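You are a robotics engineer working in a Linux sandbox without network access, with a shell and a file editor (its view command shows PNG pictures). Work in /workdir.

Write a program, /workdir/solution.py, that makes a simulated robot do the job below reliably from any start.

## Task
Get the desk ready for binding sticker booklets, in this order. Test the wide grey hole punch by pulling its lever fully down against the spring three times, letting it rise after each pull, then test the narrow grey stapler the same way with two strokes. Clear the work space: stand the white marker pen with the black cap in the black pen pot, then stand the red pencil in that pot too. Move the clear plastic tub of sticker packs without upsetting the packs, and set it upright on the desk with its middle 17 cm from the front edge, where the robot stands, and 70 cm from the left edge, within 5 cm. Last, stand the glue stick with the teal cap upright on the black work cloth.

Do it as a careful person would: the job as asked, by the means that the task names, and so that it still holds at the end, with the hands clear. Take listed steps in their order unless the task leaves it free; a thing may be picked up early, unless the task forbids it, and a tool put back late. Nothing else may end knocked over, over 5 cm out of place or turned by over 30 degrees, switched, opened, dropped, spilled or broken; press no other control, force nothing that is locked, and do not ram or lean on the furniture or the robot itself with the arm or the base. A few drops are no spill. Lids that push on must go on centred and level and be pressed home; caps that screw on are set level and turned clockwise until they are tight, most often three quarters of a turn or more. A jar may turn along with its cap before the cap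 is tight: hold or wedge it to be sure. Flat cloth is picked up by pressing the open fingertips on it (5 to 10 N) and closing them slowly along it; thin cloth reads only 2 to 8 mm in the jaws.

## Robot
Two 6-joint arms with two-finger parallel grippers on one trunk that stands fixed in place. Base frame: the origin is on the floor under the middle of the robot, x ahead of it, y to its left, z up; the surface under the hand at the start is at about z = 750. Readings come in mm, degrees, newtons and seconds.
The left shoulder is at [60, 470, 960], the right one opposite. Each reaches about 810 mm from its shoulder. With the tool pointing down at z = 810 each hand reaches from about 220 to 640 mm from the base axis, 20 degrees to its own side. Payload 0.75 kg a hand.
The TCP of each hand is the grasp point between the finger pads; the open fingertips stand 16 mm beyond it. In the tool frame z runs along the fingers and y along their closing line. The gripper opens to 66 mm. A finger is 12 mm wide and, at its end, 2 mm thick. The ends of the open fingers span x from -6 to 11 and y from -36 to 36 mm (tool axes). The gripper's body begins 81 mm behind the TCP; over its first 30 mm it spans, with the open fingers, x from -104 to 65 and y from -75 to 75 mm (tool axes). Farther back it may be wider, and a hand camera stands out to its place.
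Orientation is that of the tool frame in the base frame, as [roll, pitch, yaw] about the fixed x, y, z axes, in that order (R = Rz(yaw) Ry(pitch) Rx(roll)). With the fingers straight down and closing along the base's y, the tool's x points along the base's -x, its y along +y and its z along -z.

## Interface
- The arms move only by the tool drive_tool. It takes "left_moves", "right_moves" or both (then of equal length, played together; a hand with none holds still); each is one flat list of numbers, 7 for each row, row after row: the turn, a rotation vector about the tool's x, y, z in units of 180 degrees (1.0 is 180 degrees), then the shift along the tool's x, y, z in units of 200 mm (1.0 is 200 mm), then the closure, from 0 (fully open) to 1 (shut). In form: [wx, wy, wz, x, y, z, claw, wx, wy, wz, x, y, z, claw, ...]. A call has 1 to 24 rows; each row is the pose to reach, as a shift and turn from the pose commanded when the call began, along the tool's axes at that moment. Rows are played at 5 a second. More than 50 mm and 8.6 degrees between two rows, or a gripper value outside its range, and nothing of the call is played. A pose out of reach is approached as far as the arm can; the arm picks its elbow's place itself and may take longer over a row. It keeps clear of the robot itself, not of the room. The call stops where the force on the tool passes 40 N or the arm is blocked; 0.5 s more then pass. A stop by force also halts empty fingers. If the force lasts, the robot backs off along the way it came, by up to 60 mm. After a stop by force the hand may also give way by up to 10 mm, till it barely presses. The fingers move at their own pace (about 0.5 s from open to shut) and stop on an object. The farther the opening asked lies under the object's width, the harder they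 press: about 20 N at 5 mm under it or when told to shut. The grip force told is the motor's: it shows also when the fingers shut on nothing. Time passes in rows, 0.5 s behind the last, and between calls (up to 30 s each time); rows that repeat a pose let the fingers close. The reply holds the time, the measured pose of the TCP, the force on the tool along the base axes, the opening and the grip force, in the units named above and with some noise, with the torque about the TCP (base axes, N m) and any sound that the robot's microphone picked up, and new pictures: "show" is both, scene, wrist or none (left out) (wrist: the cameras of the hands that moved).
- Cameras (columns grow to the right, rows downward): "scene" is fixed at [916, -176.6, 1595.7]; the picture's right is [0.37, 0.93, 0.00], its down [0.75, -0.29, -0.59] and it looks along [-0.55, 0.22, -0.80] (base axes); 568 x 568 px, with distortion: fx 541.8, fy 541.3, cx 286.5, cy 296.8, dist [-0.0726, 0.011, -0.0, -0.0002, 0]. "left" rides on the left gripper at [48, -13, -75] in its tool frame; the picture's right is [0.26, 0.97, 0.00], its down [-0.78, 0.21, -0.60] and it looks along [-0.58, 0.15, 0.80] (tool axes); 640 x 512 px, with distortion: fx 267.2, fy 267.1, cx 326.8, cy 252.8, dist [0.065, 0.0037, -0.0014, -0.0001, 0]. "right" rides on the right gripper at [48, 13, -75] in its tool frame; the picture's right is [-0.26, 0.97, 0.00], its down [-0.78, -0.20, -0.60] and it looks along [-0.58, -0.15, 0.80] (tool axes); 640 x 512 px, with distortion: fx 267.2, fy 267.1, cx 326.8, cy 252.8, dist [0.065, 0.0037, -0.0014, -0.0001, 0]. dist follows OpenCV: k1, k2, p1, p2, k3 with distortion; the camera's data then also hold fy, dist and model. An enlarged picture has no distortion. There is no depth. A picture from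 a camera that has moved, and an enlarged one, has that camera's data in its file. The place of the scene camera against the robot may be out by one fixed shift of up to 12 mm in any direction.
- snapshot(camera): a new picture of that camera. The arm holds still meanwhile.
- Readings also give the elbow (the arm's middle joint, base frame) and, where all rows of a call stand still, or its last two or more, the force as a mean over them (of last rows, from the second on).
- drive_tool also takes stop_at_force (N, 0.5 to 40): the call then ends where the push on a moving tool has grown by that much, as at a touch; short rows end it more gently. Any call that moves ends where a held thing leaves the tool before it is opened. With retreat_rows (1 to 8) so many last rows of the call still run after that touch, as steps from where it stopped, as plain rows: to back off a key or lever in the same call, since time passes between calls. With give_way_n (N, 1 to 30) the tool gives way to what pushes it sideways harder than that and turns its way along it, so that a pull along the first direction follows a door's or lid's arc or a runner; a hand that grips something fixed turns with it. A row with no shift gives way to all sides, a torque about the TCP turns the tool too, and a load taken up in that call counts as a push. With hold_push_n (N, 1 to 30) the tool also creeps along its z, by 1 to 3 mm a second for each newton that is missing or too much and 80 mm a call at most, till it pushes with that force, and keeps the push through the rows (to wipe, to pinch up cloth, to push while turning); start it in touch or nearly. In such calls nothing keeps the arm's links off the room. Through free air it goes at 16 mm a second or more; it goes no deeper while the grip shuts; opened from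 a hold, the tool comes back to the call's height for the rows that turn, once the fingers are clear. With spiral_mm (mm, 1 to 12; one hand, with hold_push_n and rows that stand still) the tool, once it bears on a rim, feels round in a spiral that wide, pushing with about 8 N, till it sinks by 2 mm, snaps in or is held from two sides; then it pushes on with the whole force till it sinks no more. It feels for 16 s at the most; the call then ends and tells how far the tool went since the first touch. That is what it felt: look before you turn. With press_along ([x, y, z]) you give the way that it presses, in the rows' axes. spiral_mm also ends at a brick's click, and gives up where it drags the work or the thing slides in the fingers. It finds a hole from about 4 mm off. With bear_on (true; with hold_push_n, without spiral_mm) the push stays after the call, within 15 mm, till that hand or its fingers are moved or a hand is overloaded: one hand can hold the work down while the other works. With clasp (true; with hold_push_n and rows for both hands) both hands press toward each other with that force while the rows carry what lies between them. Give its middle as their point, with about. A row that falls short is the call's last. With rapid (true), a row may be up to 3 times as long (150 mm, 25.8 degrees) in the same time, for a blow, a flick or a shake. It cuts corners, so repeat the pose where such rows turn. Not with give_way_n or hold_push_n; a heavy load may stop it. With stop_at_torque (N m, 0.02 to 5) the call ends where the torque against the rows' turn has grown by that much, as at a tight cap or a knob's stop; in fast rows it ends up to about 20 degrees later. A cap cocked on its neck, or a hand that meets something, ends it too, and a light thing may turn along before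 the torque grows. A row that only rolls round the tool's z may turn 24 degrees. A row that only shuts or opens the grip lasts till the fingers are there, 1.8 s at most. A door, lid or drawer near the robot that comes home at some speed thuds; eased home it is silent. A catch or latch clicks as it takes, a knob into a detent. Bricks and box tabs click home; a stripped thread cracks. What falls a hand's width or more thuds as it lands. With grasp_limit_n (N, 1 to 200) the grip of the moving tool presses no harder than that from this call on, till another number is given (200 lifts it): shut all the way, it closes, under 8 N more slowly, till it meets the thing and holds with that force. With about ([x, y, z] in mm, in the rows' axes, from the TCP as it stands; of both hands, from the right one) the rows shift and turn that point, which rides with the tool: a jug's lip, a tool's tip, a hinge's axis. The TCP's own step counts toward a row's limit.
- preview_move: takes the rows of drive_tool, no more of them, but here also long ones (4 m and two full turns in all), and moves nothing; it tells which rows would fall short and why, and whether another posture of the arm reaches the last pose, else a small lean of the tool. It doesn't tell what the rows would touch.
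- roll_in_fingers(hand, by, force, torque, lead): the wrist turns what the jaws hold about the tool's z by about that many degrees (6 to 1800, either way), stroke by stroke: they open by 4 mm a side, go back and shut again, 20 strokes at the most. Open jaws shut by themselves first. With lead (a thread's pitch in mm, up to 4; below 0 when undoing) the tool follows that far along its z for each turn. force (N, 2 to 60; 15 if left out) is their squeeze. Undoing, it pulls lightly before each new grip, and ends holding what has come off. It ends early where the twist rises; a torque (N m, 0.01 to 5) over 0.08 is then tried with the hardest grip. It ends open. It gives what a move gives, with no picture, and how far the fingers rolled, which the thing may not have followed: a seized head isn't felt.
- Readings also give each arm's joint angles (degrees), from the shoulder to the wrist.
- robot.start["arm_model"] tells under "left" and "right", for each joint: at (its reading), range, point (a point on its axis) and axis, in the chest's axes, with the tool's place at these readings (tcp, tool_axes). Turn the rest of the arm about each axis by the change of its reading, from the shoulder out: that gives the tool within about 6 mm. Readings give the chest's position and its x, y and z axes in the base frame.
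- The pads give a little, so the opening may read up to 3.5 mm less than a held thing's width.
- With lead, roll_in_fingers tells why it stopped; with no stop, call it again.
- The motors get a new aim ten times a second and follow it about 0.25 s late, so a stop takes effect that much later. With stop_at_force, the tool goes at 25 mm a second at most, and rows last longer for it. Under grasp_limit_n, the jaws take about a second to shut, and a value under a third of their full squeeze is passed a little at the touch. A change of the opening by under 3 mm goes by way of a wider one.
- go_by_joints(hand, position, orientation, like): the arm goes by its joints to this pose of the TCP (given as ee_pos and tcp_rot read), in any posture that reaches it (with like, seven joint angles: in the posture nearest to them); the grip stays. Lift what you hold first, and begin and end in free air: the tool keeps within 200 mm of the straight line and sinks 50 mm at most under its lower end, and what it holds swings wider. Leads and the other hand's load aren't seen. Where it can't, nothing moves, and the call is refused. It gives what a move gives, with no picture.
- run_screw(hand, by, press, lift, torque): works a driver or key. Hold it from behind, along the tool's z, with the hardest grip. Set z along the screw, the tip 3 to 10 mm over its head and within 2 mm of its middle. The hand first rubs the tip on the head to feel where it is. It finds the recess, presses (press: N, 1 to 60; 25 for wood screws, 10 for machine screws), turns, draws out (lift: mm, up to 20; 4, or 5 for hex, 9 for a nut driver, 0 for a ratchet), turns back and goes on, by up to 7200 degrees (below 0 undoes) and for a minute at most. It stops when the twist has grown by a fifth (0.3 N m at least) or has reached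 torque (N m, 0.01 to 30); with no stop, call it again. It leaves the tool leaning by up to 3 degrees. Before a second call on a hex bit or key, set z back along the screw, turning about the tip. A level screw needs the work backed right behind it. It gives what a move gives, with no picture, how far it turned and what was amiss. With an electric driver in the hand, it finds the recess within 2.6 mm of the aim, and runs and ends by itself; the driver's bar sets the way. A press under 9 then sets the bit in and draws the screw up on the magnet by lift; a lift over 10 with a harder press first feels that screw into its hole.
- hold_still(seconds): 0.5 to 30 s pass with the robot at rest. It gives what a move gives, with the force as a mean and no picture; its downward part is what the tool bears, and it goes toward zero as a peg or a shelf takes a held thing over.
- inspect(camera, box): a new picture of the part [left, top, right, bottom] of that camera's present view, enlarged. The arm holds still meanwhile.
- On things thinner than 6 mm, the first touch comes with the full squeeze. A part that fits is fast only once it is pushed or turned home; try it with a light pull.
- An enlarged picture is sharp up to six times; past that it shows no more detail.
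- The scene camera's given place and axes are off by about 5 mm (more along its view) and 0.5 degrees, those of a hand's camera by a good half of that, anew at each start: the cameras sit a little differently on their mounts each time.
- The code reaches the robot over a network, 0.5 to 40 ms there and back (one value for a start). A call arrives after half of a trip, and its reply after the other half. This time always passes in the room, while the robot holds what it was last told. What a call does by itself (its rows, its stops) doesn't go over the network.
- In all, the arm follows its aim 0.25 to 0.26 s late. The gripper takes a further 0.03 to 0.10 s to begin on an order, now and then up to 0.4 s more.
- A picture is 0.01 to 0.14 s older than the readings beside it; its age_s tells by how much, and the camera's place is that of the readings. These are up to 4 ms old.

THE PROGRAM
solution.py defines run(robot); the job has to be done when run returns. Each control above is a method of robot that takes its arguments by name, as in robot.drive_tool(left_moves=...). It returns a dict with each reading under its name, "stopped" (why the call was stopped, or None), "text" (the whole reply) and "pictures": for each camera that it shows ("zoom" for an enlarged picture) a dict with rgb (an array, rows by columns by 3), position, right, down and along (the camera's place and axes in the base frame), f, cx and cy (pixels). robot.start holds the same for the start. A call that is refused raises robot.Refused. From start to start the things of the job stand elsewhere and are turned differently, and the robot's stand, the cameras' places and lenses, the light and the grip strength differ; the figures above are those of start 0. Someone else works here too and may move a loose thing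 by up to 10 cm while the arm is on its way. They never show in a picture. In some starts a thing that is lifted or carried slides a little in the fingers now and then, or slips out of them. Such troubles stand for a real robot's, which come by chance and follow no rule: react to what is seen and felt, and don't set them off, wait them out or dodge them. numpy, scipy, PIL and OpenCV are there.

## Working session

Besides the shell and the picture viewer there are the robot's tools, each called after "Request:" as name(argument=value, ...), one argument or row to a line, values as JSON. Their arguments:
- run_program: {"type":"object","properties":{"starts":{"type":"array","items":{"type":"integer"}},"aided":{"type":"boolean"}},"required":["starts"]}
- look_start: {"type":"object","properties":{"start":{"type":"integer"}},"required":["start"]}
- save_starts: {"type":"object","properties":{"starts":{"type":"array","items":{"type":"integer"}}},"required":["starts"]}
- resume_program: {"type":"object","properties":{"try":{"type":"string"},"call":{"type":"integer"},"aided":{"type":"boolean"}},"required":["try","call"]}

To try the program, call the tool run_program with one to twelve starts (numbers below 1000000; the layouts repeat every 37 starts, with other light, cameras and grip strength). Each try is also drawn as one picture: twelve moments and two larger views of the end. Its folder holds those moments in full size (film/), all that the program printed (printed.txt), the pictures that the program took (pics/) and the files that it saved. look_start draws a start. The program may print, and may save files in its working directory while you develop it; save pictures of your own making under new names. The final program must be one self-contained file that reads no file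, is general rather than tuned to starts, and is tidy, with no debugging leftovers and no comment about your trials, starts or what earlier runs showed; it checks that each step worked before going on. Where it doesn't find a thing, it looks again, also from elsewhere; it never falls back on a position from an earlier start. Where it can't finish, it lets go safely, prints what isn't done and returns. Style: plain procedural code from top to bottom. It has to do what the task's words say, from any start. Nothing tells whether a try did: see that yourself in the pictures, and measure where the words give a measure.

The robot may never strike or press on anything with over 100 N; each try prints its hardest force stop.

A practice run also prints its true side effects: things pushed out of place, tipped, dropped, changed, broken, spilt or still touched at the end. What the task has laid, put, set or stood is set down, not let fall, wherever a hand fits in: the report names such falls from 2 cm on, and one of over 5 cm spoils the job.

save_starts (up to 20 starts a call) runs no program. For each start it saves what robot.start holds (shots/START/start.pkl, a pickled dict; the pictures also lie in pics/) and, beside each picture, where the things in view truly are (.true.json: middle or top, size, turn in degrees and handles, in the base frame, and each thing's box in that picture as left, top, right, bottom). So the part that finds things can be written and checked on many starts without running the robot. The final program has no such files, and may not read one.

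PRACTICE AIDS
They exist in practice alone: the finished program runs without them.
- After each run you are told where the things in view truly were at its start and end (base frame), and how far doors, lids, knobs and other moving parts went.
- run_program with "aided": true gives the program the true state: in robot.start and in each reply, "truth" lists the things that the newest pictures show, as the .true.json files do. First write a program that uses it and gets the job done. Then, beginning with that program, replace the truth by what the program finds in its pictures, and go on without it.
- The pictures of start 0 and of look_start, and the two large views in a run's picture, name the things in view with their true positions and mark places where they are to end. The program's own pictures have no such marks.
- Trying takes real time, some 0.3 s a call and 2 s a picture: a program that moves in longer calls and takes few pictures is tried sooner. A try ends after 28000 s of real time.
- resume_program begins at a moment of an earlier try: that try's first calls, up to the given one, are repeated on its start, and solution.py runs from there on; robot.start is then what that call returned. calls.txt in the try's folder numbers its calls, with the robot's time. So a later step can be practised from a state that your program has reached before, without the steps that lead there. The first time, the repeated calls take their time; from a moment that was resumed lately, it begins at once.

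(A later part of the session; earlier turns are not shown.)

```bash
cd /workdir/dev; wc -l parts/*; cat parts/70_rods*
```

```text
  140 parts/10_geometry.py
   72 parts/20_clearance.py
  201 parts/30_motion.py
  218 parts/40_pictures.py
  214 parts/50_finding.py
  159 parts/55_survey.py
   61 parts/60_levers.py
  109 parts/65_holding.py
  455 parts/70_rods.py
  190 parts/80_tub.py
  115 parts/85_glue.py
   37 parts/90_run.py
 1971 total


# ---------------------------------------------------------------------------------------------- lying rods

# A rod is taken near one end with the hand leaning along it, so that a turn of the wrist can stand it up.
END_GRIPS = [(55, 0), (50, 0), (45, 0), (40, 0), (35, 0), (30, 0), (25, 0), (35, 180), (30, 180), (25, 180)]
MIDDLE_GRIPS = [(0, 0), (0, 180), (15, 0), (15, 180), (30, 0), (30, 180)]
FINGER_CORNERS, PINCH = {0: (11, 0, 16), 180: (-6, 0, 16)}, (2, 0, 12)
RAKE = 70.0


def rod_opening(name):
    return 2 * KINDS[name]["radius"] + 20


def rod_grip(name, rod, along, end, lean, roll, cant=0):
    """The tool pose with the fingertips' lower corners on the desk beside a spot of the rod.

    The hand leans along the rod toward the given end, and may be canted to one side.
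    """
    canted = Rotation.from_rotvec(cant * rod[:3, 0], degrees=True).as_matrix()
    axes = canted @ pointing(heading(-end * rod[:2, 0]), lean, roll)
    corner = np.r_[place(rod, [along, 0, 0])[:2], DESK + KINDS[name]["tip_height"]]
    return frame(corner - axes @ FINGER_CORNERS[roll], axes)


def grip_room(job, name, hand, pose):
    return min(room_at(job, hand, shifted(pose, rise * UP), rod_opening(name), name) for rise in (0, 50))


def best_end_grip(job, name, hand, rod, bound_for):
    """The worth and the tool pose of the best grip at an end of the rod, or None.

    The grip must also let the hand hold the rod upright with its lower tip at the point that it is bound for.
    """
    kind, options = KINDS[name], []
    for (end, inset), (lean, roll) in product(kind["insets"].items(), END_GRIPS):
        pose = rod_grip(name, rod, end * (kind["length"] / 2 - inset), end, lean, roll)
        upright = frame(bound_for + (kind["length"] - inset) * UP,
                        pointing(heading(bound_for - shoulder(hand)), 90 - lean, 180))
        spare = solve_joints(hand, upright @ frame((0, 0, -16)))[2] - 36
        room = grip_room(job, name, hand, pose) if spare > 0 else 0
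        if room > 3:
            worth = min(lean, kind["best_lean"]) + min(room, 8) + min(ease(hand, pose), 12) + min(spare, 24) / 2
            options.append((worth - inset, pose))
    return max(options, key=lambda option: option[0], default=None)


def plan_relay(job, name, taker, bound_for):
    """A grip near the rod's middle, and a tool pose that lays it where the taker can get it by an end; or None."""
    rod, grips = where(job, name), []
    for hand, along, end, (lean, roll), cant in product(SIDE, (0, -0.3, 0.3), (1, -1), MIDDLE_GRIPS, (0, -15, 15)):
        pose = rod_grip(name, rod, along * KINDS[name]["length"], end, lean, roll, cant)
        room = grip_room(job, name, hand, pose)
        if room > 0:
            cost = lean + 20 * abs(along) + 0.6 * abs(cant) - min(room, 15) - min(ease(hand, pose), 10)
            grips.append((cost, hand, pose))
    places = [frame((x, y, rod[2, 3]), turn_z(yaw)) for x in range(280, 520, 30) for y in range(-560, 561, 40)
              for yaw in range(0, 360, 30)]
    places.sort(key=lambda new: np.linalg.norm(new[:3, 3] - rod[:3, 3]) + angle_between(new[:3, 0], rod[:3, 0]) / 2)
    for new in places if grips else []:
        if block_gaps(carry_balls(new, rod_shape(name)), blocks_but(job, name)).min() < 25:
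            continue
        grip = best_end_grip(job, name, taker, new, bound_for)
        if grip is not None and grip[0] > KINDS[name]["good_grip"] + 4:
            for _, hand, pose in sorted(grips, key=lambda option: option[0]):
                if grip_room(job, name, hand, new @ np.linalg.inv(rod) @ pose) > 8:
                    return hand, pose, new @ np.linalg.inv(rod) @ pose
    return None


def rakes(job, name):
    """The poses, with the fingertips on the desk behind a rod, from which a hand can rake it toward more room."""
    rod, kind, options = where(job, name), KINDS[name], []
    for hand, along, turn, (lean, roll) in product(SIDE, (0, -0.15, 0.15, -0.3, 0.3), (90, -90), MIDDLE_GRIPS):
        across = rod @ frame((along * kind["length"], 0, 0), turn_z(turn))
        pose, way = rod_grip(name, across, -2 * kind["radius"] - 4, 1, lean, roll), RAKE * across[:3, 0]
        gaps = [block_gaps(carry_balls(shifted(rod, part * way), rod_shape(name)), blocks_but(job, name)).min()
                for part in (0, 0.8)]
        room = min(grip_room(job, name, hand, shifted(pose, part * way)) for part in (0, 1))
        if room > 2 and gaps[1] > gaps[0] + 5:
            worth = min(gaps[1], 40) + min(room, 10) + min(ease(hand, pose), 10) - 60 * abs(along) - lean / 5
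            options.append((worth, hand, pose))
    return sorted(options, key=lambda option: -option[0])


def rake_out(job, name):
    hand, pose = approach(job, name, lambda job, name: first_of(rakes(job, name), name), 55)
    rod = where(job, name)
    way = -RAKE * rod[:3, 1] * np.sign(place(np.linalg.inv(rod), place(pose, PINCH))[1])
    reach_down(job, name, hand, pose, rod_opening(name), 2 * KINDS[name]["radius"] + 6)
    move(job, hand, shifted(pose, way), step=5.0, learn=False, push=2.0)
    note(job, name, shifted(rod, 0.8 * way))
    move(job, hand, shifted(pose, 0.85 * way + 50 * UP), step=10.0)


def rod_shape(name):
    half, radius = KINDS[name]["length"] / 2, KINDS[name]["radius"]
    return rod_balls([radius - half, 0, 0], [half - radius, 0, 0], radius + 1)


def take_rod(job, name, hand, pose):
    width = 2 * KINDS[name]["radius"]
    take(job, name, hand, pose, width, rod_opening(name), rod_shape(name), clear=width + 6)
    held = job["grip"]["held"]
    along = unit(held[:3, 0] * [1, 0, 1])
    job["grip"]["held"] = frame(held[:3, 3] * [1, 0, 1], np.c_[along, [0, 1, 0], np.cross(along, [0, 1, 0])])
    lift(job, 40)


def cornered(job, name, taker, bound_for):
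    """Whether a rod reaches in under the robot's stand, or lies where no hand gets round it."""
    rod = where(job, name)
    return (block_gaps(carry_balls(rod, rod_shape(name)), ROBOT_BLOCKS).min() < 0
            or not (best_end_grip(job, name, taker, rod, bound_for) or plan_relay(job, name, taker, bound_for)))


def take_by_end(job, name, taker, bound_for):
    """Pick a lying rod up by an end; where it lies awkwardly, rake it out or lay it somewhere better first."""
    def plan(job, name):
        grip = best_end_grip(job, name, taker, where(job, name), bound_for)
        awkward = grip is None or grip[0] < KINDS[name]["good_grip"] and not relaid
        job["relay"] = plan_relay(job, name, taker, bound_for) if awkward else None
        if job["relay"] is None and grip is None:
            raise RuntimeError(f"no hand gets at the {name}")
        return (taker, grip[1]) if job["relay"] is None else job["relay"][:2]

    for _ in range(2):
        if cornered(job, name, taker, bound_for) and rakes(job, name):
            rake_out(job, name)
            refresh(job)
    for relaid in (False, True, True):
        hand, pose = approach(job, name, plan, 55)
        end = np.sign(place(np.linalg.inv(where(job, name)), place(pose, PINCH))[0])
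        take_rod(job, name, hand, pose)
        if job["relay"] is None:
            job["held_end"][name] = end
            return
        carry(job, shifted(job["relay"][2], 25 * UP), within=2.0)
        set_down(job, shifted(job["relay"][2], 1.5 * UP))
    raise RuntimeError(f"the {name} could not be taken by an end")


def tip_in_tool(job):
    """The frame at the free tip of the held rod, with its z up the rod, in the tool's frame."""
    name = job["grip"]["name"]
    end = job["held_end"][name]
    return job["grip"]["held"] @ frame((-end * KINDS[name]["length"] / 2, 0, 0), turn_y(90 * end))


def upright_over(job, tip, azimuth):
    """The tool pose that holds the rod upright with its tip here and the fingers pointing toward the azimuth."""
    tool = np.linalg.inv(tip_in_tool(job))
    return frame(tip, turn_z(azimuth - heading(tool[:2, 2]))) @ tool


def measure_held(job, views):
    """Fit the held rod, which may have swung or slid between the pads, to the pictures. True if they show it."""
    grip, kind = job["grip"], KINDS[job["grip"]["name"]]
    tool, look_of = true_pose(job, grip["hand"]), kind.get("held_look", kind["look"])
    pinch, expected = frame(place(tool, PINCH), tool[:3, :3]), held_pose(job)

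    def worth(poses):
        held = np.linalg.inv(pinch) @ poses
        moved = (np.linalg.inv(poses) @ pinch - np.linalg.inv(expected) @ pinch)[:, :3, 3]
        swung = np.linalg.norm(poses[:, :3, 0] - expected[:3, 0], axis=1)
        strain = np.c_[held[:, 1, 3] / 2, held[:, 1, 0] / 0.025, moved[:, 0] / 5, np.hypot(*moved[:, 1:].T) / 2.5,
                       swung / 0.12]
        return (2 * likeness(views, look_of, poses) + 3 * sharpness(views, kind["flanks"], poses)
                - 0.06 * np.log1p(strain ** 2).sum(1))

    guesses = np.array([pinch @ frame(axes=turn_y(swing)) @ np.linalg.inv(pinch) @ expected @ frame((slide, 0, 0))
                        for swing in np.arange(-40, 40, 1.0) for slide in range(-20, 21, 5)])
    starts = expected, guesses[worth(guesses).argmax()], guesses[likeness(views, look_of, guesses).argmax()]
    rod, _ = max((refine(worth, start, (1, 1, 0, 2, 2, 2), 9) for start in starts), key=lambda found: found[1])
    signs = likeness(views, look_of, rod[None])[0], sharpness(views, kind["flanks"], rod[None])[0]
    seen = min(signs) > 0.15 and sum(signs) > 0.85
    TRACE("held", seen, likeness(views, look_of, rod[None]) * 10, sharpness(views, kind["flanks"], rod[None]) * 10, difference(expected, rod), "tip", (rod @ np.linalg.inv(grip["held"]) @ tip_in_tool(job))[:3, 3], "axis", rod[:2, 0] * 57.3)
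    if seen:
        grip["held"] = np.linalg.inv(tool) @ rod
    return seen


# ------------------------------------------------------------------------------------------------- pen pot

POT_RADIUS, POT_FLOOR, POT_RIM, OVER_POT = 37.0, 4.0, 98.0, 195.0
# The thin pens lean on the rim: colour, radius, length, end of the colour, distance of foot and top from the middle.
POT_PENS = [("yellow", 4, 172, 148, 22, 42), ("blue", 5.5, 142, 128, 19, 37), ("red", 5.5, 142, 128, 19, 37),
            ("green", 4, 172, 148, 22, 42), ("dark", 5.5, 142, 128, 19, 37)]
# The upper part of a standing marker, from its top down: with a red plug, with a black plug or with a black cap.
MARKER_TOPS = {
    "red": [("red", 1.0, sleeve(0, 5, 6, 3)), ("red", -0.7, sleeve(-4, 10, 14, 3)),
            ("light", 0.4, sleeve(12, 40, 5, 3))],
    1: [("dark", 0.6, sleeve(0, 6, 6, 3)), ("dark", -0.4, sleeve(-4, 10, 14, 3)), ("light", 0.6, sleeve(10, 45, 6, 4)),
        ("light", -0.4, sleeve(10, 45, 14, 4))],
    -1: [("dark", 1.0, sleeve(2, 48, 6)), ("dark", -0.7, sleeve(-4, 40, 14)), ("light", 0.3, sleeve(54, 75, 5, 3))]}
PENCIL_TOP = [("red", 1.0, sleeve(0, 52, 2, 4)), ("red", -0.7, sleeve(0, 52, 8, 4))]


def watch_pot(job, hand):
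    """Bring a hand to where its camera sees the pot and the air over it from the side."""
    pot = where(job, "pen pot")[:3, 3]
    away = (pot - shoulder(hand)) * [1, 1, 0]
    x, y, _ = shoulder(hand) + unit(away) * min(np.linalg.norm(away) - 360, 640)
    travel(job, hand, frame((x, y, DESK + 290), pointing(heading(away), 42, 0)))
    open_fingers(job, hand)
    look(job, hand)


def pot_views(job, watcher, top):
    """Enlarged pictures of the pot, up to this height, from the scene camera and from the watching hand."""
    middle = np.r_[where(job, "pen pot")[:2, 3], (DESK + top) / 2]
    views = [zoom(job, camera, middle, (top - DESK) / 2 + 45) for camera in ("scene", watcher)]
    return [view for view in views if view is not None]


def novelty(job, name, views, look_of, poses):
    """How much better the pictures show a look in the pot than those taken before the named rod went in."""
    earlier, pot = job["before"][name]
    back = frame(pot - where(job, "pen pot")[:3, 3])
    return likeness(views, look_of, poses) - likeness(earlier, look_of, back @ poses).clip(0)


def rising(foot, through):
    """The frame at a point of a rod, with its x up the rod."""
    return frame(through, turn_z(heading(through - foot)) @ turn_y(angle_between(through - foot, UP) - 90))


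def pot_spots(job, height, radius, step=3):
    spots = [(x, y, height) for x in range(-33, 34, step) for y in range(-33, 34, step) if np.hypot(x, y) < radius]
    return where(job, "pen pot")[:3, 3] + spots


def marker_top(job, views, shown, others):
    """The pose (x down the marker, from its top) at which a marker is shown standing in the pot, and its fit."""
    def worth(poses):
        slant = np.degrees(np.hypot(poses[:, 0, 0], poses[:, 1, 0]))
        return shown(poses) + 2 * sharpness(views, flanks(2, 75, 8.5), poses) - 0.03 * np.log1p(slant ** 2)

    poses = np.array([frame(top, turn_y(90)) for top in pot_spots(job, 139, 35)
                      if all(np.linalg.norm((top - other[:3, 3])[:2]) > 15 for other in others)])
    top, _ = refine(shown, poses[shown(poses).argmax()], (3, 3, 0, 2, 2, 1), 4)
    poses = np.array([rising(foot, top[:3, 3]) @ frame(axes=turn_y(180)) for foot in pot_spots(job, POT_FLOOR, 30)])
    top, _ = refine(worth, poses[worth(poses).argmax()], (1.5, 1.5, 0, 1.5, 1.5, 1), 6)
    return top, shown(top[None])[0]


def pen_in_pot(job, views, pen, others):
    """Spheres along a pen that leans in the pot, and its fit. A place that the other things leave free is preferred."""
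    colour, radius, length, end, foot, top = pen
    leaning = frame((foot, 0, POT_FLOOR), turn_y(np.degrees(np.arcsin((top - foot) / length)) - 90))
    poses = np.array([where(job, "pen pot") @ frame(axes=turn_z(azimuth)) @ leaning for azimuth in range(0, 360, 3)])
    fits = likeness(views, [(colour, 1.0, sleeve(40, end - 2, radius / 2)),
                            (colour, -0.5, sleeve(40, end - 2, 2 * radius)),
                            (colour, 0.3, sleeve(end - 10, end - 2, radius / 2, 2)),
                            (colour, -0.3, sleeve(end + 4, end + 14, radius / 2, 2))], poses)
    gaps = [min([ball_gap(carry_balls(pose, np.array([[100, 0, 0, radius]])), other) for other in others], default=0)
            for pose in poses]
    best = np.argmax(fits + 0.8 * ramp(np.array(gaps), 0, 22))
    TRACE("pen", colour, best * 3, round(float(fits[best]), 2))
    return carry_balls(poses[best], rod_balls([0, 0, 0], [length - radius, 0, 0], radius)), fits[best]


def pot_contents(job, views):
    """Spheres along each thing that stands in the pot, measured from the middle of the pot.

    A pen that does not show clearly is given more room, and the place at which it was last seen is kept as well.
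    """
    pot, contents, kept, tops = np.r_[where(job, "pen pot")[:3, 3], 0], {}, {}, []
    markers = {"red marker": partial(likeness, views, MARKER_TOPS["red"])}
    if "marker" in job["potted"]:
        markers["marker"] = partial(novelty, job, "marker", views, MARKER_TOPS[job["held_end"]["marker"]])
    for name, shown in markers.items():
        top, fit = marker_top(job, views, shown, tops)
        TRACE("top", name, top[:3, 3] - pot[:3], top[:3, 0] * 57.3, round(float(fit), 2))
        if fit > 0.15:
            tops.append(top)
            contents[name] = carry_balls(top, rod_balls([7, 0, 0], [126, 0, 0], 9.0))
    for pen in POT_PENS:
        name, (balls, fit) = pen[0] + " pen", pen_in_pot(job, views, pen, contents.values())
        if fit < 0.5 and name in job["contents"]:
            kept[name + " before"] = job["contents"][name]
        contents[name] = balls + [0, 0, 0, 2.0] * (balls[:, 2:3] > DESK + 50) * (fit < 0.5)
    return {**kept, **{name: balls - pot for name, balls in contents.items()}}


def study_pot(job, watcher):
    """Find the pot and what stands in it, with the other hand out of the way. Gives the pictures."""
    park(job, OTHER[watcher])
    for _ in range(3):
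        watch_pot(job, watcher)
        before, views = where(job, "pen pot")[:3, 3], pot_views(job, watcher, DESK + 180)
        if not spot(job, "pen pot", views):
            find_again(job, "pen pot")
        elif np.linalg.norm(where(job, "pen pot")[:3, 3] - before) < 30:
            job["contents"] = pot_contents(job, views)
            return views
    raise RuntimeError("the pen pot does not stay in its place")


def pencil_in_pot(job, views):
    """Whether a thin red rod that was not there before rises out of the pot."""
    shown = partial(novelty, job, "pencil", views, PENCIL_TOP)
    feet, rims = pot_spots(job, POT_FLOOR, 35, 11), pot_spots(job, POT_RIM, 35)
    poses = np.array([rising(foot, rim) for foot in feet for rim in rims])
    _, fit = refine(shown, poses[shown(poses).argmax()], (2, 2, 0, 1, 1, 0), 4)
    TRACE("pencil top", round(float(fit), 2))
    return fit > 0.3


def free_spots(contents, radius, floor):
    """A few of the spots in the pot at which an upright rod reaches down this far most freely, with their gaps."""
    spots = np.array([[x, y, 0] for x in np.arange(-33, 33, 1.5) for y in np.arange(-33, 33, 1.5)])
    beside = contents[contents[:, 2] > floor - 4]
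    widths = beside[:, 3] + 2 * (beside[:, 2] > 115)
    gaps = (np.linalg.norm(spots[:, None, :2] - beside[:, :2], axis=-1) - widths).min(1)
    to_wall = POT_RADIUS - np.linalg.norm(spots, axis=1) - radius
    gaps, chosen = np.where(to_wall > 2.5, np.minimum(gaps - radius, to_wall), -99), []
    for _ in range(12):
        chosen.append((spots[gaps.argmax()], gaps.max()))
        gaps[np.linalg.norm(spots - chosen[-1][0], axis=1) < 2.5] = -99
    return chosen


def plan_entry(job, refused):
    """Where in the pot to stand the held rod, how low to let go and where the fingers point, so as to touch nothing."""
    grip, pot = job["grip"], where(job, "pen pot")[:3, 3]
    hand, width, options = grip["hand"], grip["width"], []
    rim = np.c_[outline(0, 0, POT_RADIUS + 3, 97), np.full(48, 3)]
    contents = np.concatenate([rim, *job["contents"].values(), *refused])
    tall = contents[contents[:, 2] > 90]
    tall[:, 3] += 3 * (tall[:, 2] > 150)
    entries = [(*free, drop) for drop in (4, 9, 15) for free in free_spots(contents, width / 2, POT_FLOOR + drop)]
    hand_balls = np.r_[finger_balls(width), finger_balls(width + 6), HAND_BALLS]
    for azimuth in range(-180, 180, 6):
        low, high = (upright_over(job, pot + height * UP, azimuth) for height in (POT_FLOOR, OVER_POT))
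        room = min(room_at(job, hand, pose, width, "pen pot") for pose in (low, high))
        if room > 5 and straight_way(hand, [high, low]):
            fingers = carry_balls(shifted(low, -pot), hand_balls)
            comfort = min(ease(hand, low), ease(hand, high), 20) / 3 + min(room, 25) / 5
            for entry, gap, drop in entries:
                finger_gap = ball_gap(fingers + [*entry[:2], drop, 0], tall)
                by_wall = np.linalg.norm(entry) / 8 * (grip["name"] == "pencil")
                worth = 2 * min(gap, 4) + min(gap, 9) / 2 + min(finger_gap, 7) + comfort - drop / 4 + by_wall
                options.append((worth, entry, POT_FLOOR + drop, azimuth))
    if not options:
        raise RuntimeError("the hand cannot get over the pen pot")
    TRACE("entry", max(options, key=lambda option: option[0]), len(options))
    return max(options, key=lambda option: option[0])[1:]


def tip_pose(job):
    return true_pose(job, job["grip"]["hand"]) @ tip_in_tool(job)


def line_up(job, watcher, refused):
    """Hold the rod upright over the freest spot of the pot. Gives that spot, how low to let go, and the azimuth."""
    length = KINDS[job["grip"]["name"]]["length"]
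    for _ in range(5):
        before = where(job, "pen pot")[:3, 3]
        entry, floor, azimuth = plan_entry(job, refused)
        carry(job, upright_over(job, before + entry + OVER_POT * UP, azimuth))
        views = pot_views(job, watcher, DESK + OVER_POT + length)
        if not spot(job, "pen pot", views):
            raise RuntimeError("the pen pot is not where it was")
        if not measure_held(job, views):
            raise RuntimeError("the held rod is not to be seen")
        if np.linalg.norm(where(job, "pen pot")[:3, 3] - before) > 12:
            watch_pot(job, watcher)
            job["contents"] = pot_contents(job, pot_views(job, watcher, DESK + 180))
        elif angle_between(tip_pose(job)[:3, 2], UP) < 8:
            return entry, floor, azimuth
    raise RuntimeError("the rod could not be lined up over the pen pot")


def pot_undisturbed(job, views):
    """Whether the pictures show the pot standing squarely in its place."""
    kind, pot = KINDS["pen pot"], where(job, "pen pot")
    TRACE("pot", likeness(views, kind["look"], pot[None]) * 10, settle_on_desk(views, kind, pot)[0][:3, 3] - pot[:3, 3])
    return (likeness(views, kind["look"], pot[None])[0] > kind["least"]
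            and np.linalg.norm(settle_on_desk(views, kind, pot)[0][:3, 3] - pot[:3, 3]) < 6)


def lower_into_pot(job, watcher, entry, floor, azimuth):
    """Lower the rod in stages, looking at it and the pot after each. True if its tip has got down into the pot.

    A rod that cannot stand by itself ends up leaning outward, so that it will rest on the near side of the rim.
    """
    name, hand, pot = job["grip"]["name"], job["grip"]["hand"], where(job, "pen pot")[:3, 3]
    for height in (153, 126, POT_RIM):
        goal = pot + entry + height * UP
        stopped = move(job, hand, upright_over(job, goal, azimuth), within=1.5, step=6.0)
        check_grip(job)
        views = pot_views(job, watcher, goal[2] + KINDS[name]["length"])
        astray = measure_held(job, views) and (np.linalg.norm(tip_pose(job)[:3, 3] - goal) > 12
                                               or angle_between(tip_pose(job)[:3, 2], UP) > 12)
        TRACE("at", tip_pose(job)[:3, 3] - goal, job["reading"][hand + "_ft_force"])
        TRUE(job)
        if stopped or astray or not pot_undisturbed(job, views):
            return False
    for height in (70, 44):
        move(job, hand, upright_over(job, pot + entry + height * UP, azimuth), step=5.0)
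        TRACE("stage", tip_pose(job)[:3, 3] - pot - entry, job["reading"][hand + "_ft_force"])
        if tip_pose(job)[2, 3] > DESK + height + 10:
            return False
    foot = pot + entry + floor * UP
    outward = frame(foot) @ twist(np.r_[np.cross(UP, unit(entry)) * KINDS[name]["pot_lean"], 0, 0, 0]) @ frame(-foot)
    move(job, hand, outward @ upright_over(job, foot, azimuth), step=5.0, learn=False)
    check_grip(job)
    TRACE("bottom", tip_pose(job)[:3, 3] - pot - entry, job["reading"][hand + "_ft_force"])
    TRUE(job)
    return tip_pose(job)[2, 3] < DESK + POT_FLOOR + 25


def insert(job, watcher):
    grip, refused = job["grip"], []
    hand = grip["hand"]
    for _ in range(4):
        entry, floor, azimuth = line_up(job, watcher, refused)
        if lower_into_pot(job, watcher, entry, floor, azimuth):
            release(job, grip["width"] + 6, -50 * true_pose(job, hand)[:3, 2] + 15 * UP)
            return
        refused.append(np.array([[*entry[:2], 100, 2]]))
        move(job, hand, shifted(true_pose(job, hand), (DESK + OVER_POT - tip_pose(job)[2, 3]) * UP), step=10.0)
        views = pot_views(job, watcher, DESK + 180)
        if spot(job, "pen pot", views):
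            job["contents"] = pot_contents(job, views)
    raise RuntimeError(f"the {grip['name']} does not go down into the pot")


def is_potted(job, name, watcher):
    """Whether a rod that has left the fingers over the pot stands in it. If pens hide it, the desk is searched."""
    views = study_pot(job, watcher)
    TRUE(job)
    if pencil_in_pot(job, views) if name == "pencil" else name in job["contents"]:
        return True
    if spot_anywhere(job, name, look_round(job, 15)):
        job["potted"].remove(name)
        return False
    print(f"The {name} does not show in the pot, but it went in there and is nowhere on the desk.")
    return True


def stand_in_pot(job, name):
    hand = nearest_hand(job, "pen pot")
    watcher = OTHER[hand]
    if name in job["potted"] and is_potted(job, name, watcher):
        return
    job["before"][name] = study_pot(job, watcher), where(job, "pen pot")[:3, 3]
    take_by_end(job, name, hand, where(job, "pen pot")[:3, 3] + OVER_POT * UP)
    TRUE(job)
    watch_pot(job, watcher)
    insert(job, watcher)
    if not is_potted(job, name, watcher):
        raise RuntimeError(f"the {name} is not in the pot")
```

```bash
cd /workdir/dev; cat parts/80_tub*; cat parts/90_run*
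```

```text
# ----------------------------------------------------------------------------------------------------- tub

# The packs lean away from the front wall, which leaves room to pinch that wall from above.
TUB_WALL, TUB_RIM, WALL_THICKNESS = 73.0, 66.0, 3.0
TUB_SHAPE = np.c_[outline(89, 53.5, 15, 6, 40), np.full(40, 6)]
TUB_SAG, TUB_WEIGHT = 6.0, 6.5


def wall_grip(tub, along, depth, fingers, side):
    """The tool pose astride the tub's front wall, with the fingers pointing this way."""
    across = side * unit(tub[:3, 1] - (tub[:3, 1] @ fingers) * fingers)
    return frame(place(tub, [along, TUB_WALL, TUB_RIM - depth]), np.c_[np.cross(across, fingers), across, fingers])


def wall_room(job, hand, pose, opening):
    """How far the hand stays from the other things, and its body from the top of the tub."""
    room = min(room_at(job, hand, shifted(pose, rise * UP), opening, "tub") for rise in (0, 45))
    return min(room, over_desk(carry_balls(pose, HAND_BALLS)) - TUB_RIM)


def pinch_pose(tub, lean, depth=34, side=1):
    return wall_grip(tub, 0, depth, unit(tub[:3, :3] @ np.tan(np.radians([lean, -TUB_SAG, -45]))), side)


def pinches(job, least_ease):
    """The grips by which the tub can be carried level, each as worth, hand and pose; the best comes first."""
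    options = []
    for hand, lean, side, depth in product(SIDE, (0, -10, 10, -20, 20, -25, 25, -30, 30), (1, -1), (34, 28)):
        pose = pinch_pose(where(job, "tub"), lean, depth, side)
        if ease(hand, pose) > least_ease and (depth == 34 or abs(lean) == 30):
            room = wall_room(job, hand, pose, 26)
            if room > 4:
                options.append((min(room, 15) + min(ease(hand, pose), 20) - abs(lean) / 2, hand, pose))
    return sorted(options, key=lambda option: -option[0])


def stretch(tub):
    """How far a wrist has to go from its shoulder, at the least, to pinch the tub at this pose."""
    return min(np.linalg.norm(place(pinch_pose(tub, lean), [0, 0, -HAND_LENGTH]) - shoulder(hand))
               for hand in SIDE for lean in (-20, 0, 20))


def best_pull(job, hand, pose):
    """The worth and the shift of the best pull from a pose. It runs through the tub's middle, so as not to turn it."""
    tub, options = where(job, "tub"), [(-999.0, np.zeros(3))]
    direction = unit((pose[:3, 3] - tub[:3, 3]) * [1, 1, 0])
    for length in range(45, 131, 17):
        way, drawn = length * direction, (length - 14) * direction
        gap = min(block_gaps(carry_balls(shifted(tub, part * drawn), TUB_SHAPE), blocks_but(job, "tub")).min()
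                  for part in (0.4, 0.7, 1))
        room = min(wall_room(job, hand, shifted(pose, part * way), 36) for part in (0, 0.5, 1)) if gap > 4 else 0
        if room > 4 and stretch(shifted(tub, drawn)) < stretch(tub) - 10:
            options.append((min(room, 15) + min(gap, 25) - max(stretch(shifted(tub, drawn)), 490) / 2, way))
    return max(options, key=lambda option: option[0])


def pulls(job):
    """The poses, with open fingers astride the front wall, from which a leaning hand can draw the tub nearer."""
    tub, options = where(job, "tub"), []
    for hand, along, lean, side in product(SIDE, (-70, -50, -25, 0, 25, 50, 70), (25, 32, 39, 46, 53), (1, -1)):
        fingers = pointing(heading(tub[:3, 3] - shoulder(hand)), lean, 0)[:, 2]
        pose = shifted(wall_grip(tub, along, 19, fingers, side), 2 * tub[:3, 1])
        if reach_joints(hand, pose) is not None:
            worth, way = best_pull(job, hand, pose)
            if way.any():
                options.append((worth + 2 * min(ease(hand, pose), 14) - lean / 4 - along ** 2 / 300, hand, pose))
    return sorted(options, key=lambda option: -option[0])


def pull_nearer(job):
    hand, pose = approach(job, "tub", lambda job, name: first_of(pulls(job), name), 70)
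    way, back = best_pull(job, hand, pose)[1], -50 * pose[:3, 2]
    set_fingers(job, hand, 36)
    stopped = move(job, hand, shifted(pose, back), within=2.0)
    last_look(job, "tub", hand)
    if stopped or move(job, hand, pose, step=6.0, learn=False) or true_pose(job, hand)[2, 3] - pose[2, 3] > 8:
        raise RuntimeError("the fingers did not get over the tub's wall")
    move(job, hand, shifted(pose, way), step=7.0, learn=False)
    drawn = (true_pose(job, hand)[:3, 3] - pose[:3, 3]) * [1, 1, 0]
    drawn -= 14 * unit(drawn)
    TRACE("pulled", way, drawn, true_pose(job, hand)[2, 3] - pose[2, 3], job["reading"]["stopped"], job["reading"][hand + "_ft_force"])
    note(job, "tub", shifted(where(job, "tub"), drawn))
    move(job, hand, shifted(pose, drawn), step=6.0, learn=False)
    move(job, hand, shifted(pose, drawn + back), step=10.0)


def plan_tub_way(job, hand, pose, height):
    """The tool poses that take the tub, raised by this much, between the things to its goal, or None.

    The cheapest way is sought on a grid of shifts and turns; nearness to a thing and a stretched arm cost extra.
    """
    tub, blocks = where(job, "tub"), blocks_but(job, "tub")
    middle, to_goal = tub[:3, 3], (job["tub_goal"] - tub[:3, 3])[:2]
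    xs, ys = (10.0 * np.arange(min(far // 10, 0) - 8, max(far // 10, 0) + 9) for far in to_goal)
    turns, shifts = np.arange(-120, 121, 6), level_grid(xs, ys, 0)
    balls = np.r_[carry_balls(tub, TUB_SHAPE), carry_balls(pose, np.r_[finger_balls(10)[2::2], HAND_BALLS])]

    def turned(turn):
        return frame(middle, turn_z(turn)) @ frame(-middle)

    def gaps_at(turn, offsets):
        moved = carry_balls(turned(turn), balls) + np.pad(offsets.reshape(-1, 1, 3), ((0, 0), (0, 0), (0, 1)))
        return block_gaps(moved.reshape(-1, 4), blocks).reshape(*offsets.shape[:-1], -1).min(-1)

    def crowding(gaps):
        return (np.maximum(28 - gaps, 0) / 3) ** 2 + 1e3 * (gaps < -2)

    gaps = np.stack([gaps_at(turn, shifts + height * UP) for turn in turns], -1)
    wrists = np.array([place(turned(turn) @ pose, [0, 0, -HAND_LENGTH]) for turn in turns])
    arms, joints = np.moveaxis(shifts[:, :, None] + wrists - shoulder(hand), -1, 0), solve_joints(hand, pose)
    reach, wound = np.linalg.norm(arms, axis=0), joints[5] - joints[0] + SIDE[hand] * (heading(arms) - turns)
    extra = crowding(gaps) + np.maximum(np.abs(reach - 360) - 165, 0) ** 2 / 10 + 1e3 * (np.abs(wound) > 155)
    off = np.linalg.norm(shifts[..., :2] - to_goal, axis=-1)
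    ends, near = np.full(gaps.shape, 1e9), off < 30
    ends[near] = off[near, None] ** 2 / 2 + 8 * crowding(np.stack([gaps_at(turn, shifts[near]) for turn in turns], -1))
    steps = 10 * np.linalg.norm(np.indices((3, 3, 3)) - 1, axis=0)
    cost = ends
    for _ in range(110):
        cost = np.minimum(cost, grey_erosion(cost, structure=-steps, mode="nearest") + extra)
    nodes = [(int(np.abs(xs).argmin()), int(np.abs(ys).argmin()), len(turns) // 2)]
    padded = np.pad(cost, 1, constant_values=1e9)
    while cost[nodes[-1]] < ends[nodes[-1]]:
        around = padded[tuple(slice(k, k + 3) for k in nodes[-1])] + steps
        around[1, 1, 1] = np.inf
        nodes.append(tuple(np.add(nodes[-1], np.unravel_index(around.argmin(), around.shape)) - 1))
    stations = np.array([[xs[i], ys[j], turns[k]] for i, j, k in nodes[:1] * 2 + nodes + nodes[-1:] * 2])
    nudges = level_grid(np.arange(-6, 7, 2), np.arange(-6, 7, 2), height).reshape(-1, 3)
    for _ in range(3):
        stations, tightest = uniform_filter1d(stations, 3, axis=0, mode="nearest"), []
        for station in stations[3:]:
            near = np.array([gaps_at(station[2] + turn, nudges + [*station[:2], 0]) for turn in (-2, 0, 2)])
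            worth = np.minimum(near, 14) - 0.2 * np.linalg.norm(nudges[:, :2], axis=1) - [[0.6], [0], [0.6]]
            k, i = np.unravel_index(worth.argmax(), worth.shape)
            station += [*nudges[i, :2], 2 * k - 2]
            tightest.append(near[k, i])
    TRACE("way", hand, height, len(nodes), round(cost[nodes[0]]), "gap", round(min(gaps[node] for node in nodes)), np.round(tightest).astype(int), "end", off[nodes[-1][:2]], turns[nodes[-1][2]], "reach", round(max(reach[node] for node in nodes)))
    if min(tightest) < 0 or ends[nodes[-1]] > 2e3:
        return None
    return [shifted(turned(turn) @ pose, [x, y, height]) for x, y, turn in stations]


def plan_carry(job):
    """A pinch, a height and a way for the tub: just over the desk if it fits through there, else over the stapler."""
    for height in (16, 95):
        for _, hand, pose in pinches(job, 4)[:4]:
            way = plan_tub_way(job, hand, pose, height)
            if way is not None and straight_way(hand, way) is not None:
                return hand, pose, height, way
    raise RuntimeError("there is no way for the tub")


def carry_tub(job):
    approach(job, "tub", lambda job, name: first_of(pinches(job, 4), name), 80)
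    hand, pose, height, way = plan_carry(job)
    park(job, OTHER[hand])
    travel(job, hand, shifted(pose, 80 * UP))
    take(job, "tub", hand, pose, WALL_THICKNESS, 22, TUB_SHAPE, clear=58)
    job[hand]["weight"] = TUB_WEIGHT
    check_grip(job, move(job, hand, way[0], step=4.0, learn=False))
    TRACE("lifted", true_pose(job, hand)[:3, 3] - way[0][:3, 3], job["reading"][hand + "_ft_force"]); TRUE(job, "sticker tub")
    for part in np.array_split(np.array(way), len(way) // 14 + 1):
        joints = straight_way(hand, [true_pose(job, hand), *part])
        check_grip(job, joints is None or follow(job, hand, joints, learn=False))
        job["tub_front"] = held_pose(job)[:3, 1]
        TRACE("carry", true_pose(job, hand)[:3, 3] - part[-1][:3, 3], held_pose(job)[:3, 3], heading(held_pose(job)[:2, 0]), opening_of(job, hand)); TRUE(job, "sticker tub")
    set_down(job, shifted(way[-1], -height * UP))


def tub_at_goal(job):
    """Look whether the tub stands upright at its goal, with room to spare for the error of the measure."""
    park(job, *SIDE)
    look(job, "scene")
    view = zoom(job, "scene", where(job, "tub")[:3, 3], 240)
    if view is None or not spot(job, "tub", [view]):
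        find_again(job, "tub")
    TRACE("off", where(job, "tub")[:3, 3] - job["tub_goal"]); TRUE(job, "sticker tub")
    return np.linalg.norm((where(job, "tub")[:3, 3] - job["tub_goal"])[:2]) < 33


def move_tub(job):
    if tub_at_goal(job):
        return
    for least_ease in (13, 8, 4):
        if not pinches(job, least_ease) and pulls(job):
            pull_nearer(job)
    carry_tub(job)
    if not tub_at_goal(job):
        raise RuntimeError("the tub does not stand at its goal")


# ------------------------------------------------------------------------------------------------- the job

STEPS = [("finding the things", survey, ()),
         ("testing the hole punch", test_lever, ("hole punch", 3)),
         ("testing the stapler", test_lever, ("stapler", 2)),
         ("standing the marker in the pen pot", stand_in_pot, ("marker",)),
         ("standing the pencil in the pen pot", stand_in_pot, ("pencil",)),
         ("moving the tub", move_tub, ()),
         ("standing the glue stick on the cloth", stand_glue, ())]
ATTEMPTS = 6


def attempt(job, step, *arguments):
    """Carry out a step. True if it worked; otherwise say what went wrong."""
    try:
        step(job, *arguments)
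        return True
    except Exception as trouble:
        print(f"Trouble: {trouble}.")
        TRACE(*([] if isinstance(trouble, RuntimeError) else ["CRASH", __import__("traceback").format_exc()]))
        return False


def run(robot):
    job = new_job(robot)
    for number, (_, step, arguments) in enumerate(STEPS):
        for _ in range(ATTEMPTS):
            if attempt(job, let_go) and attempt(job, refresh) and attempt(job, step, *arguments):
                break
        else:
            attempt(job, let_go)
            print("Not done: " + ", ".join(text for text, _, _ in STEPS[number:]) + ".")
            return
    attempt(job, let_go)
    print("All done.")
```

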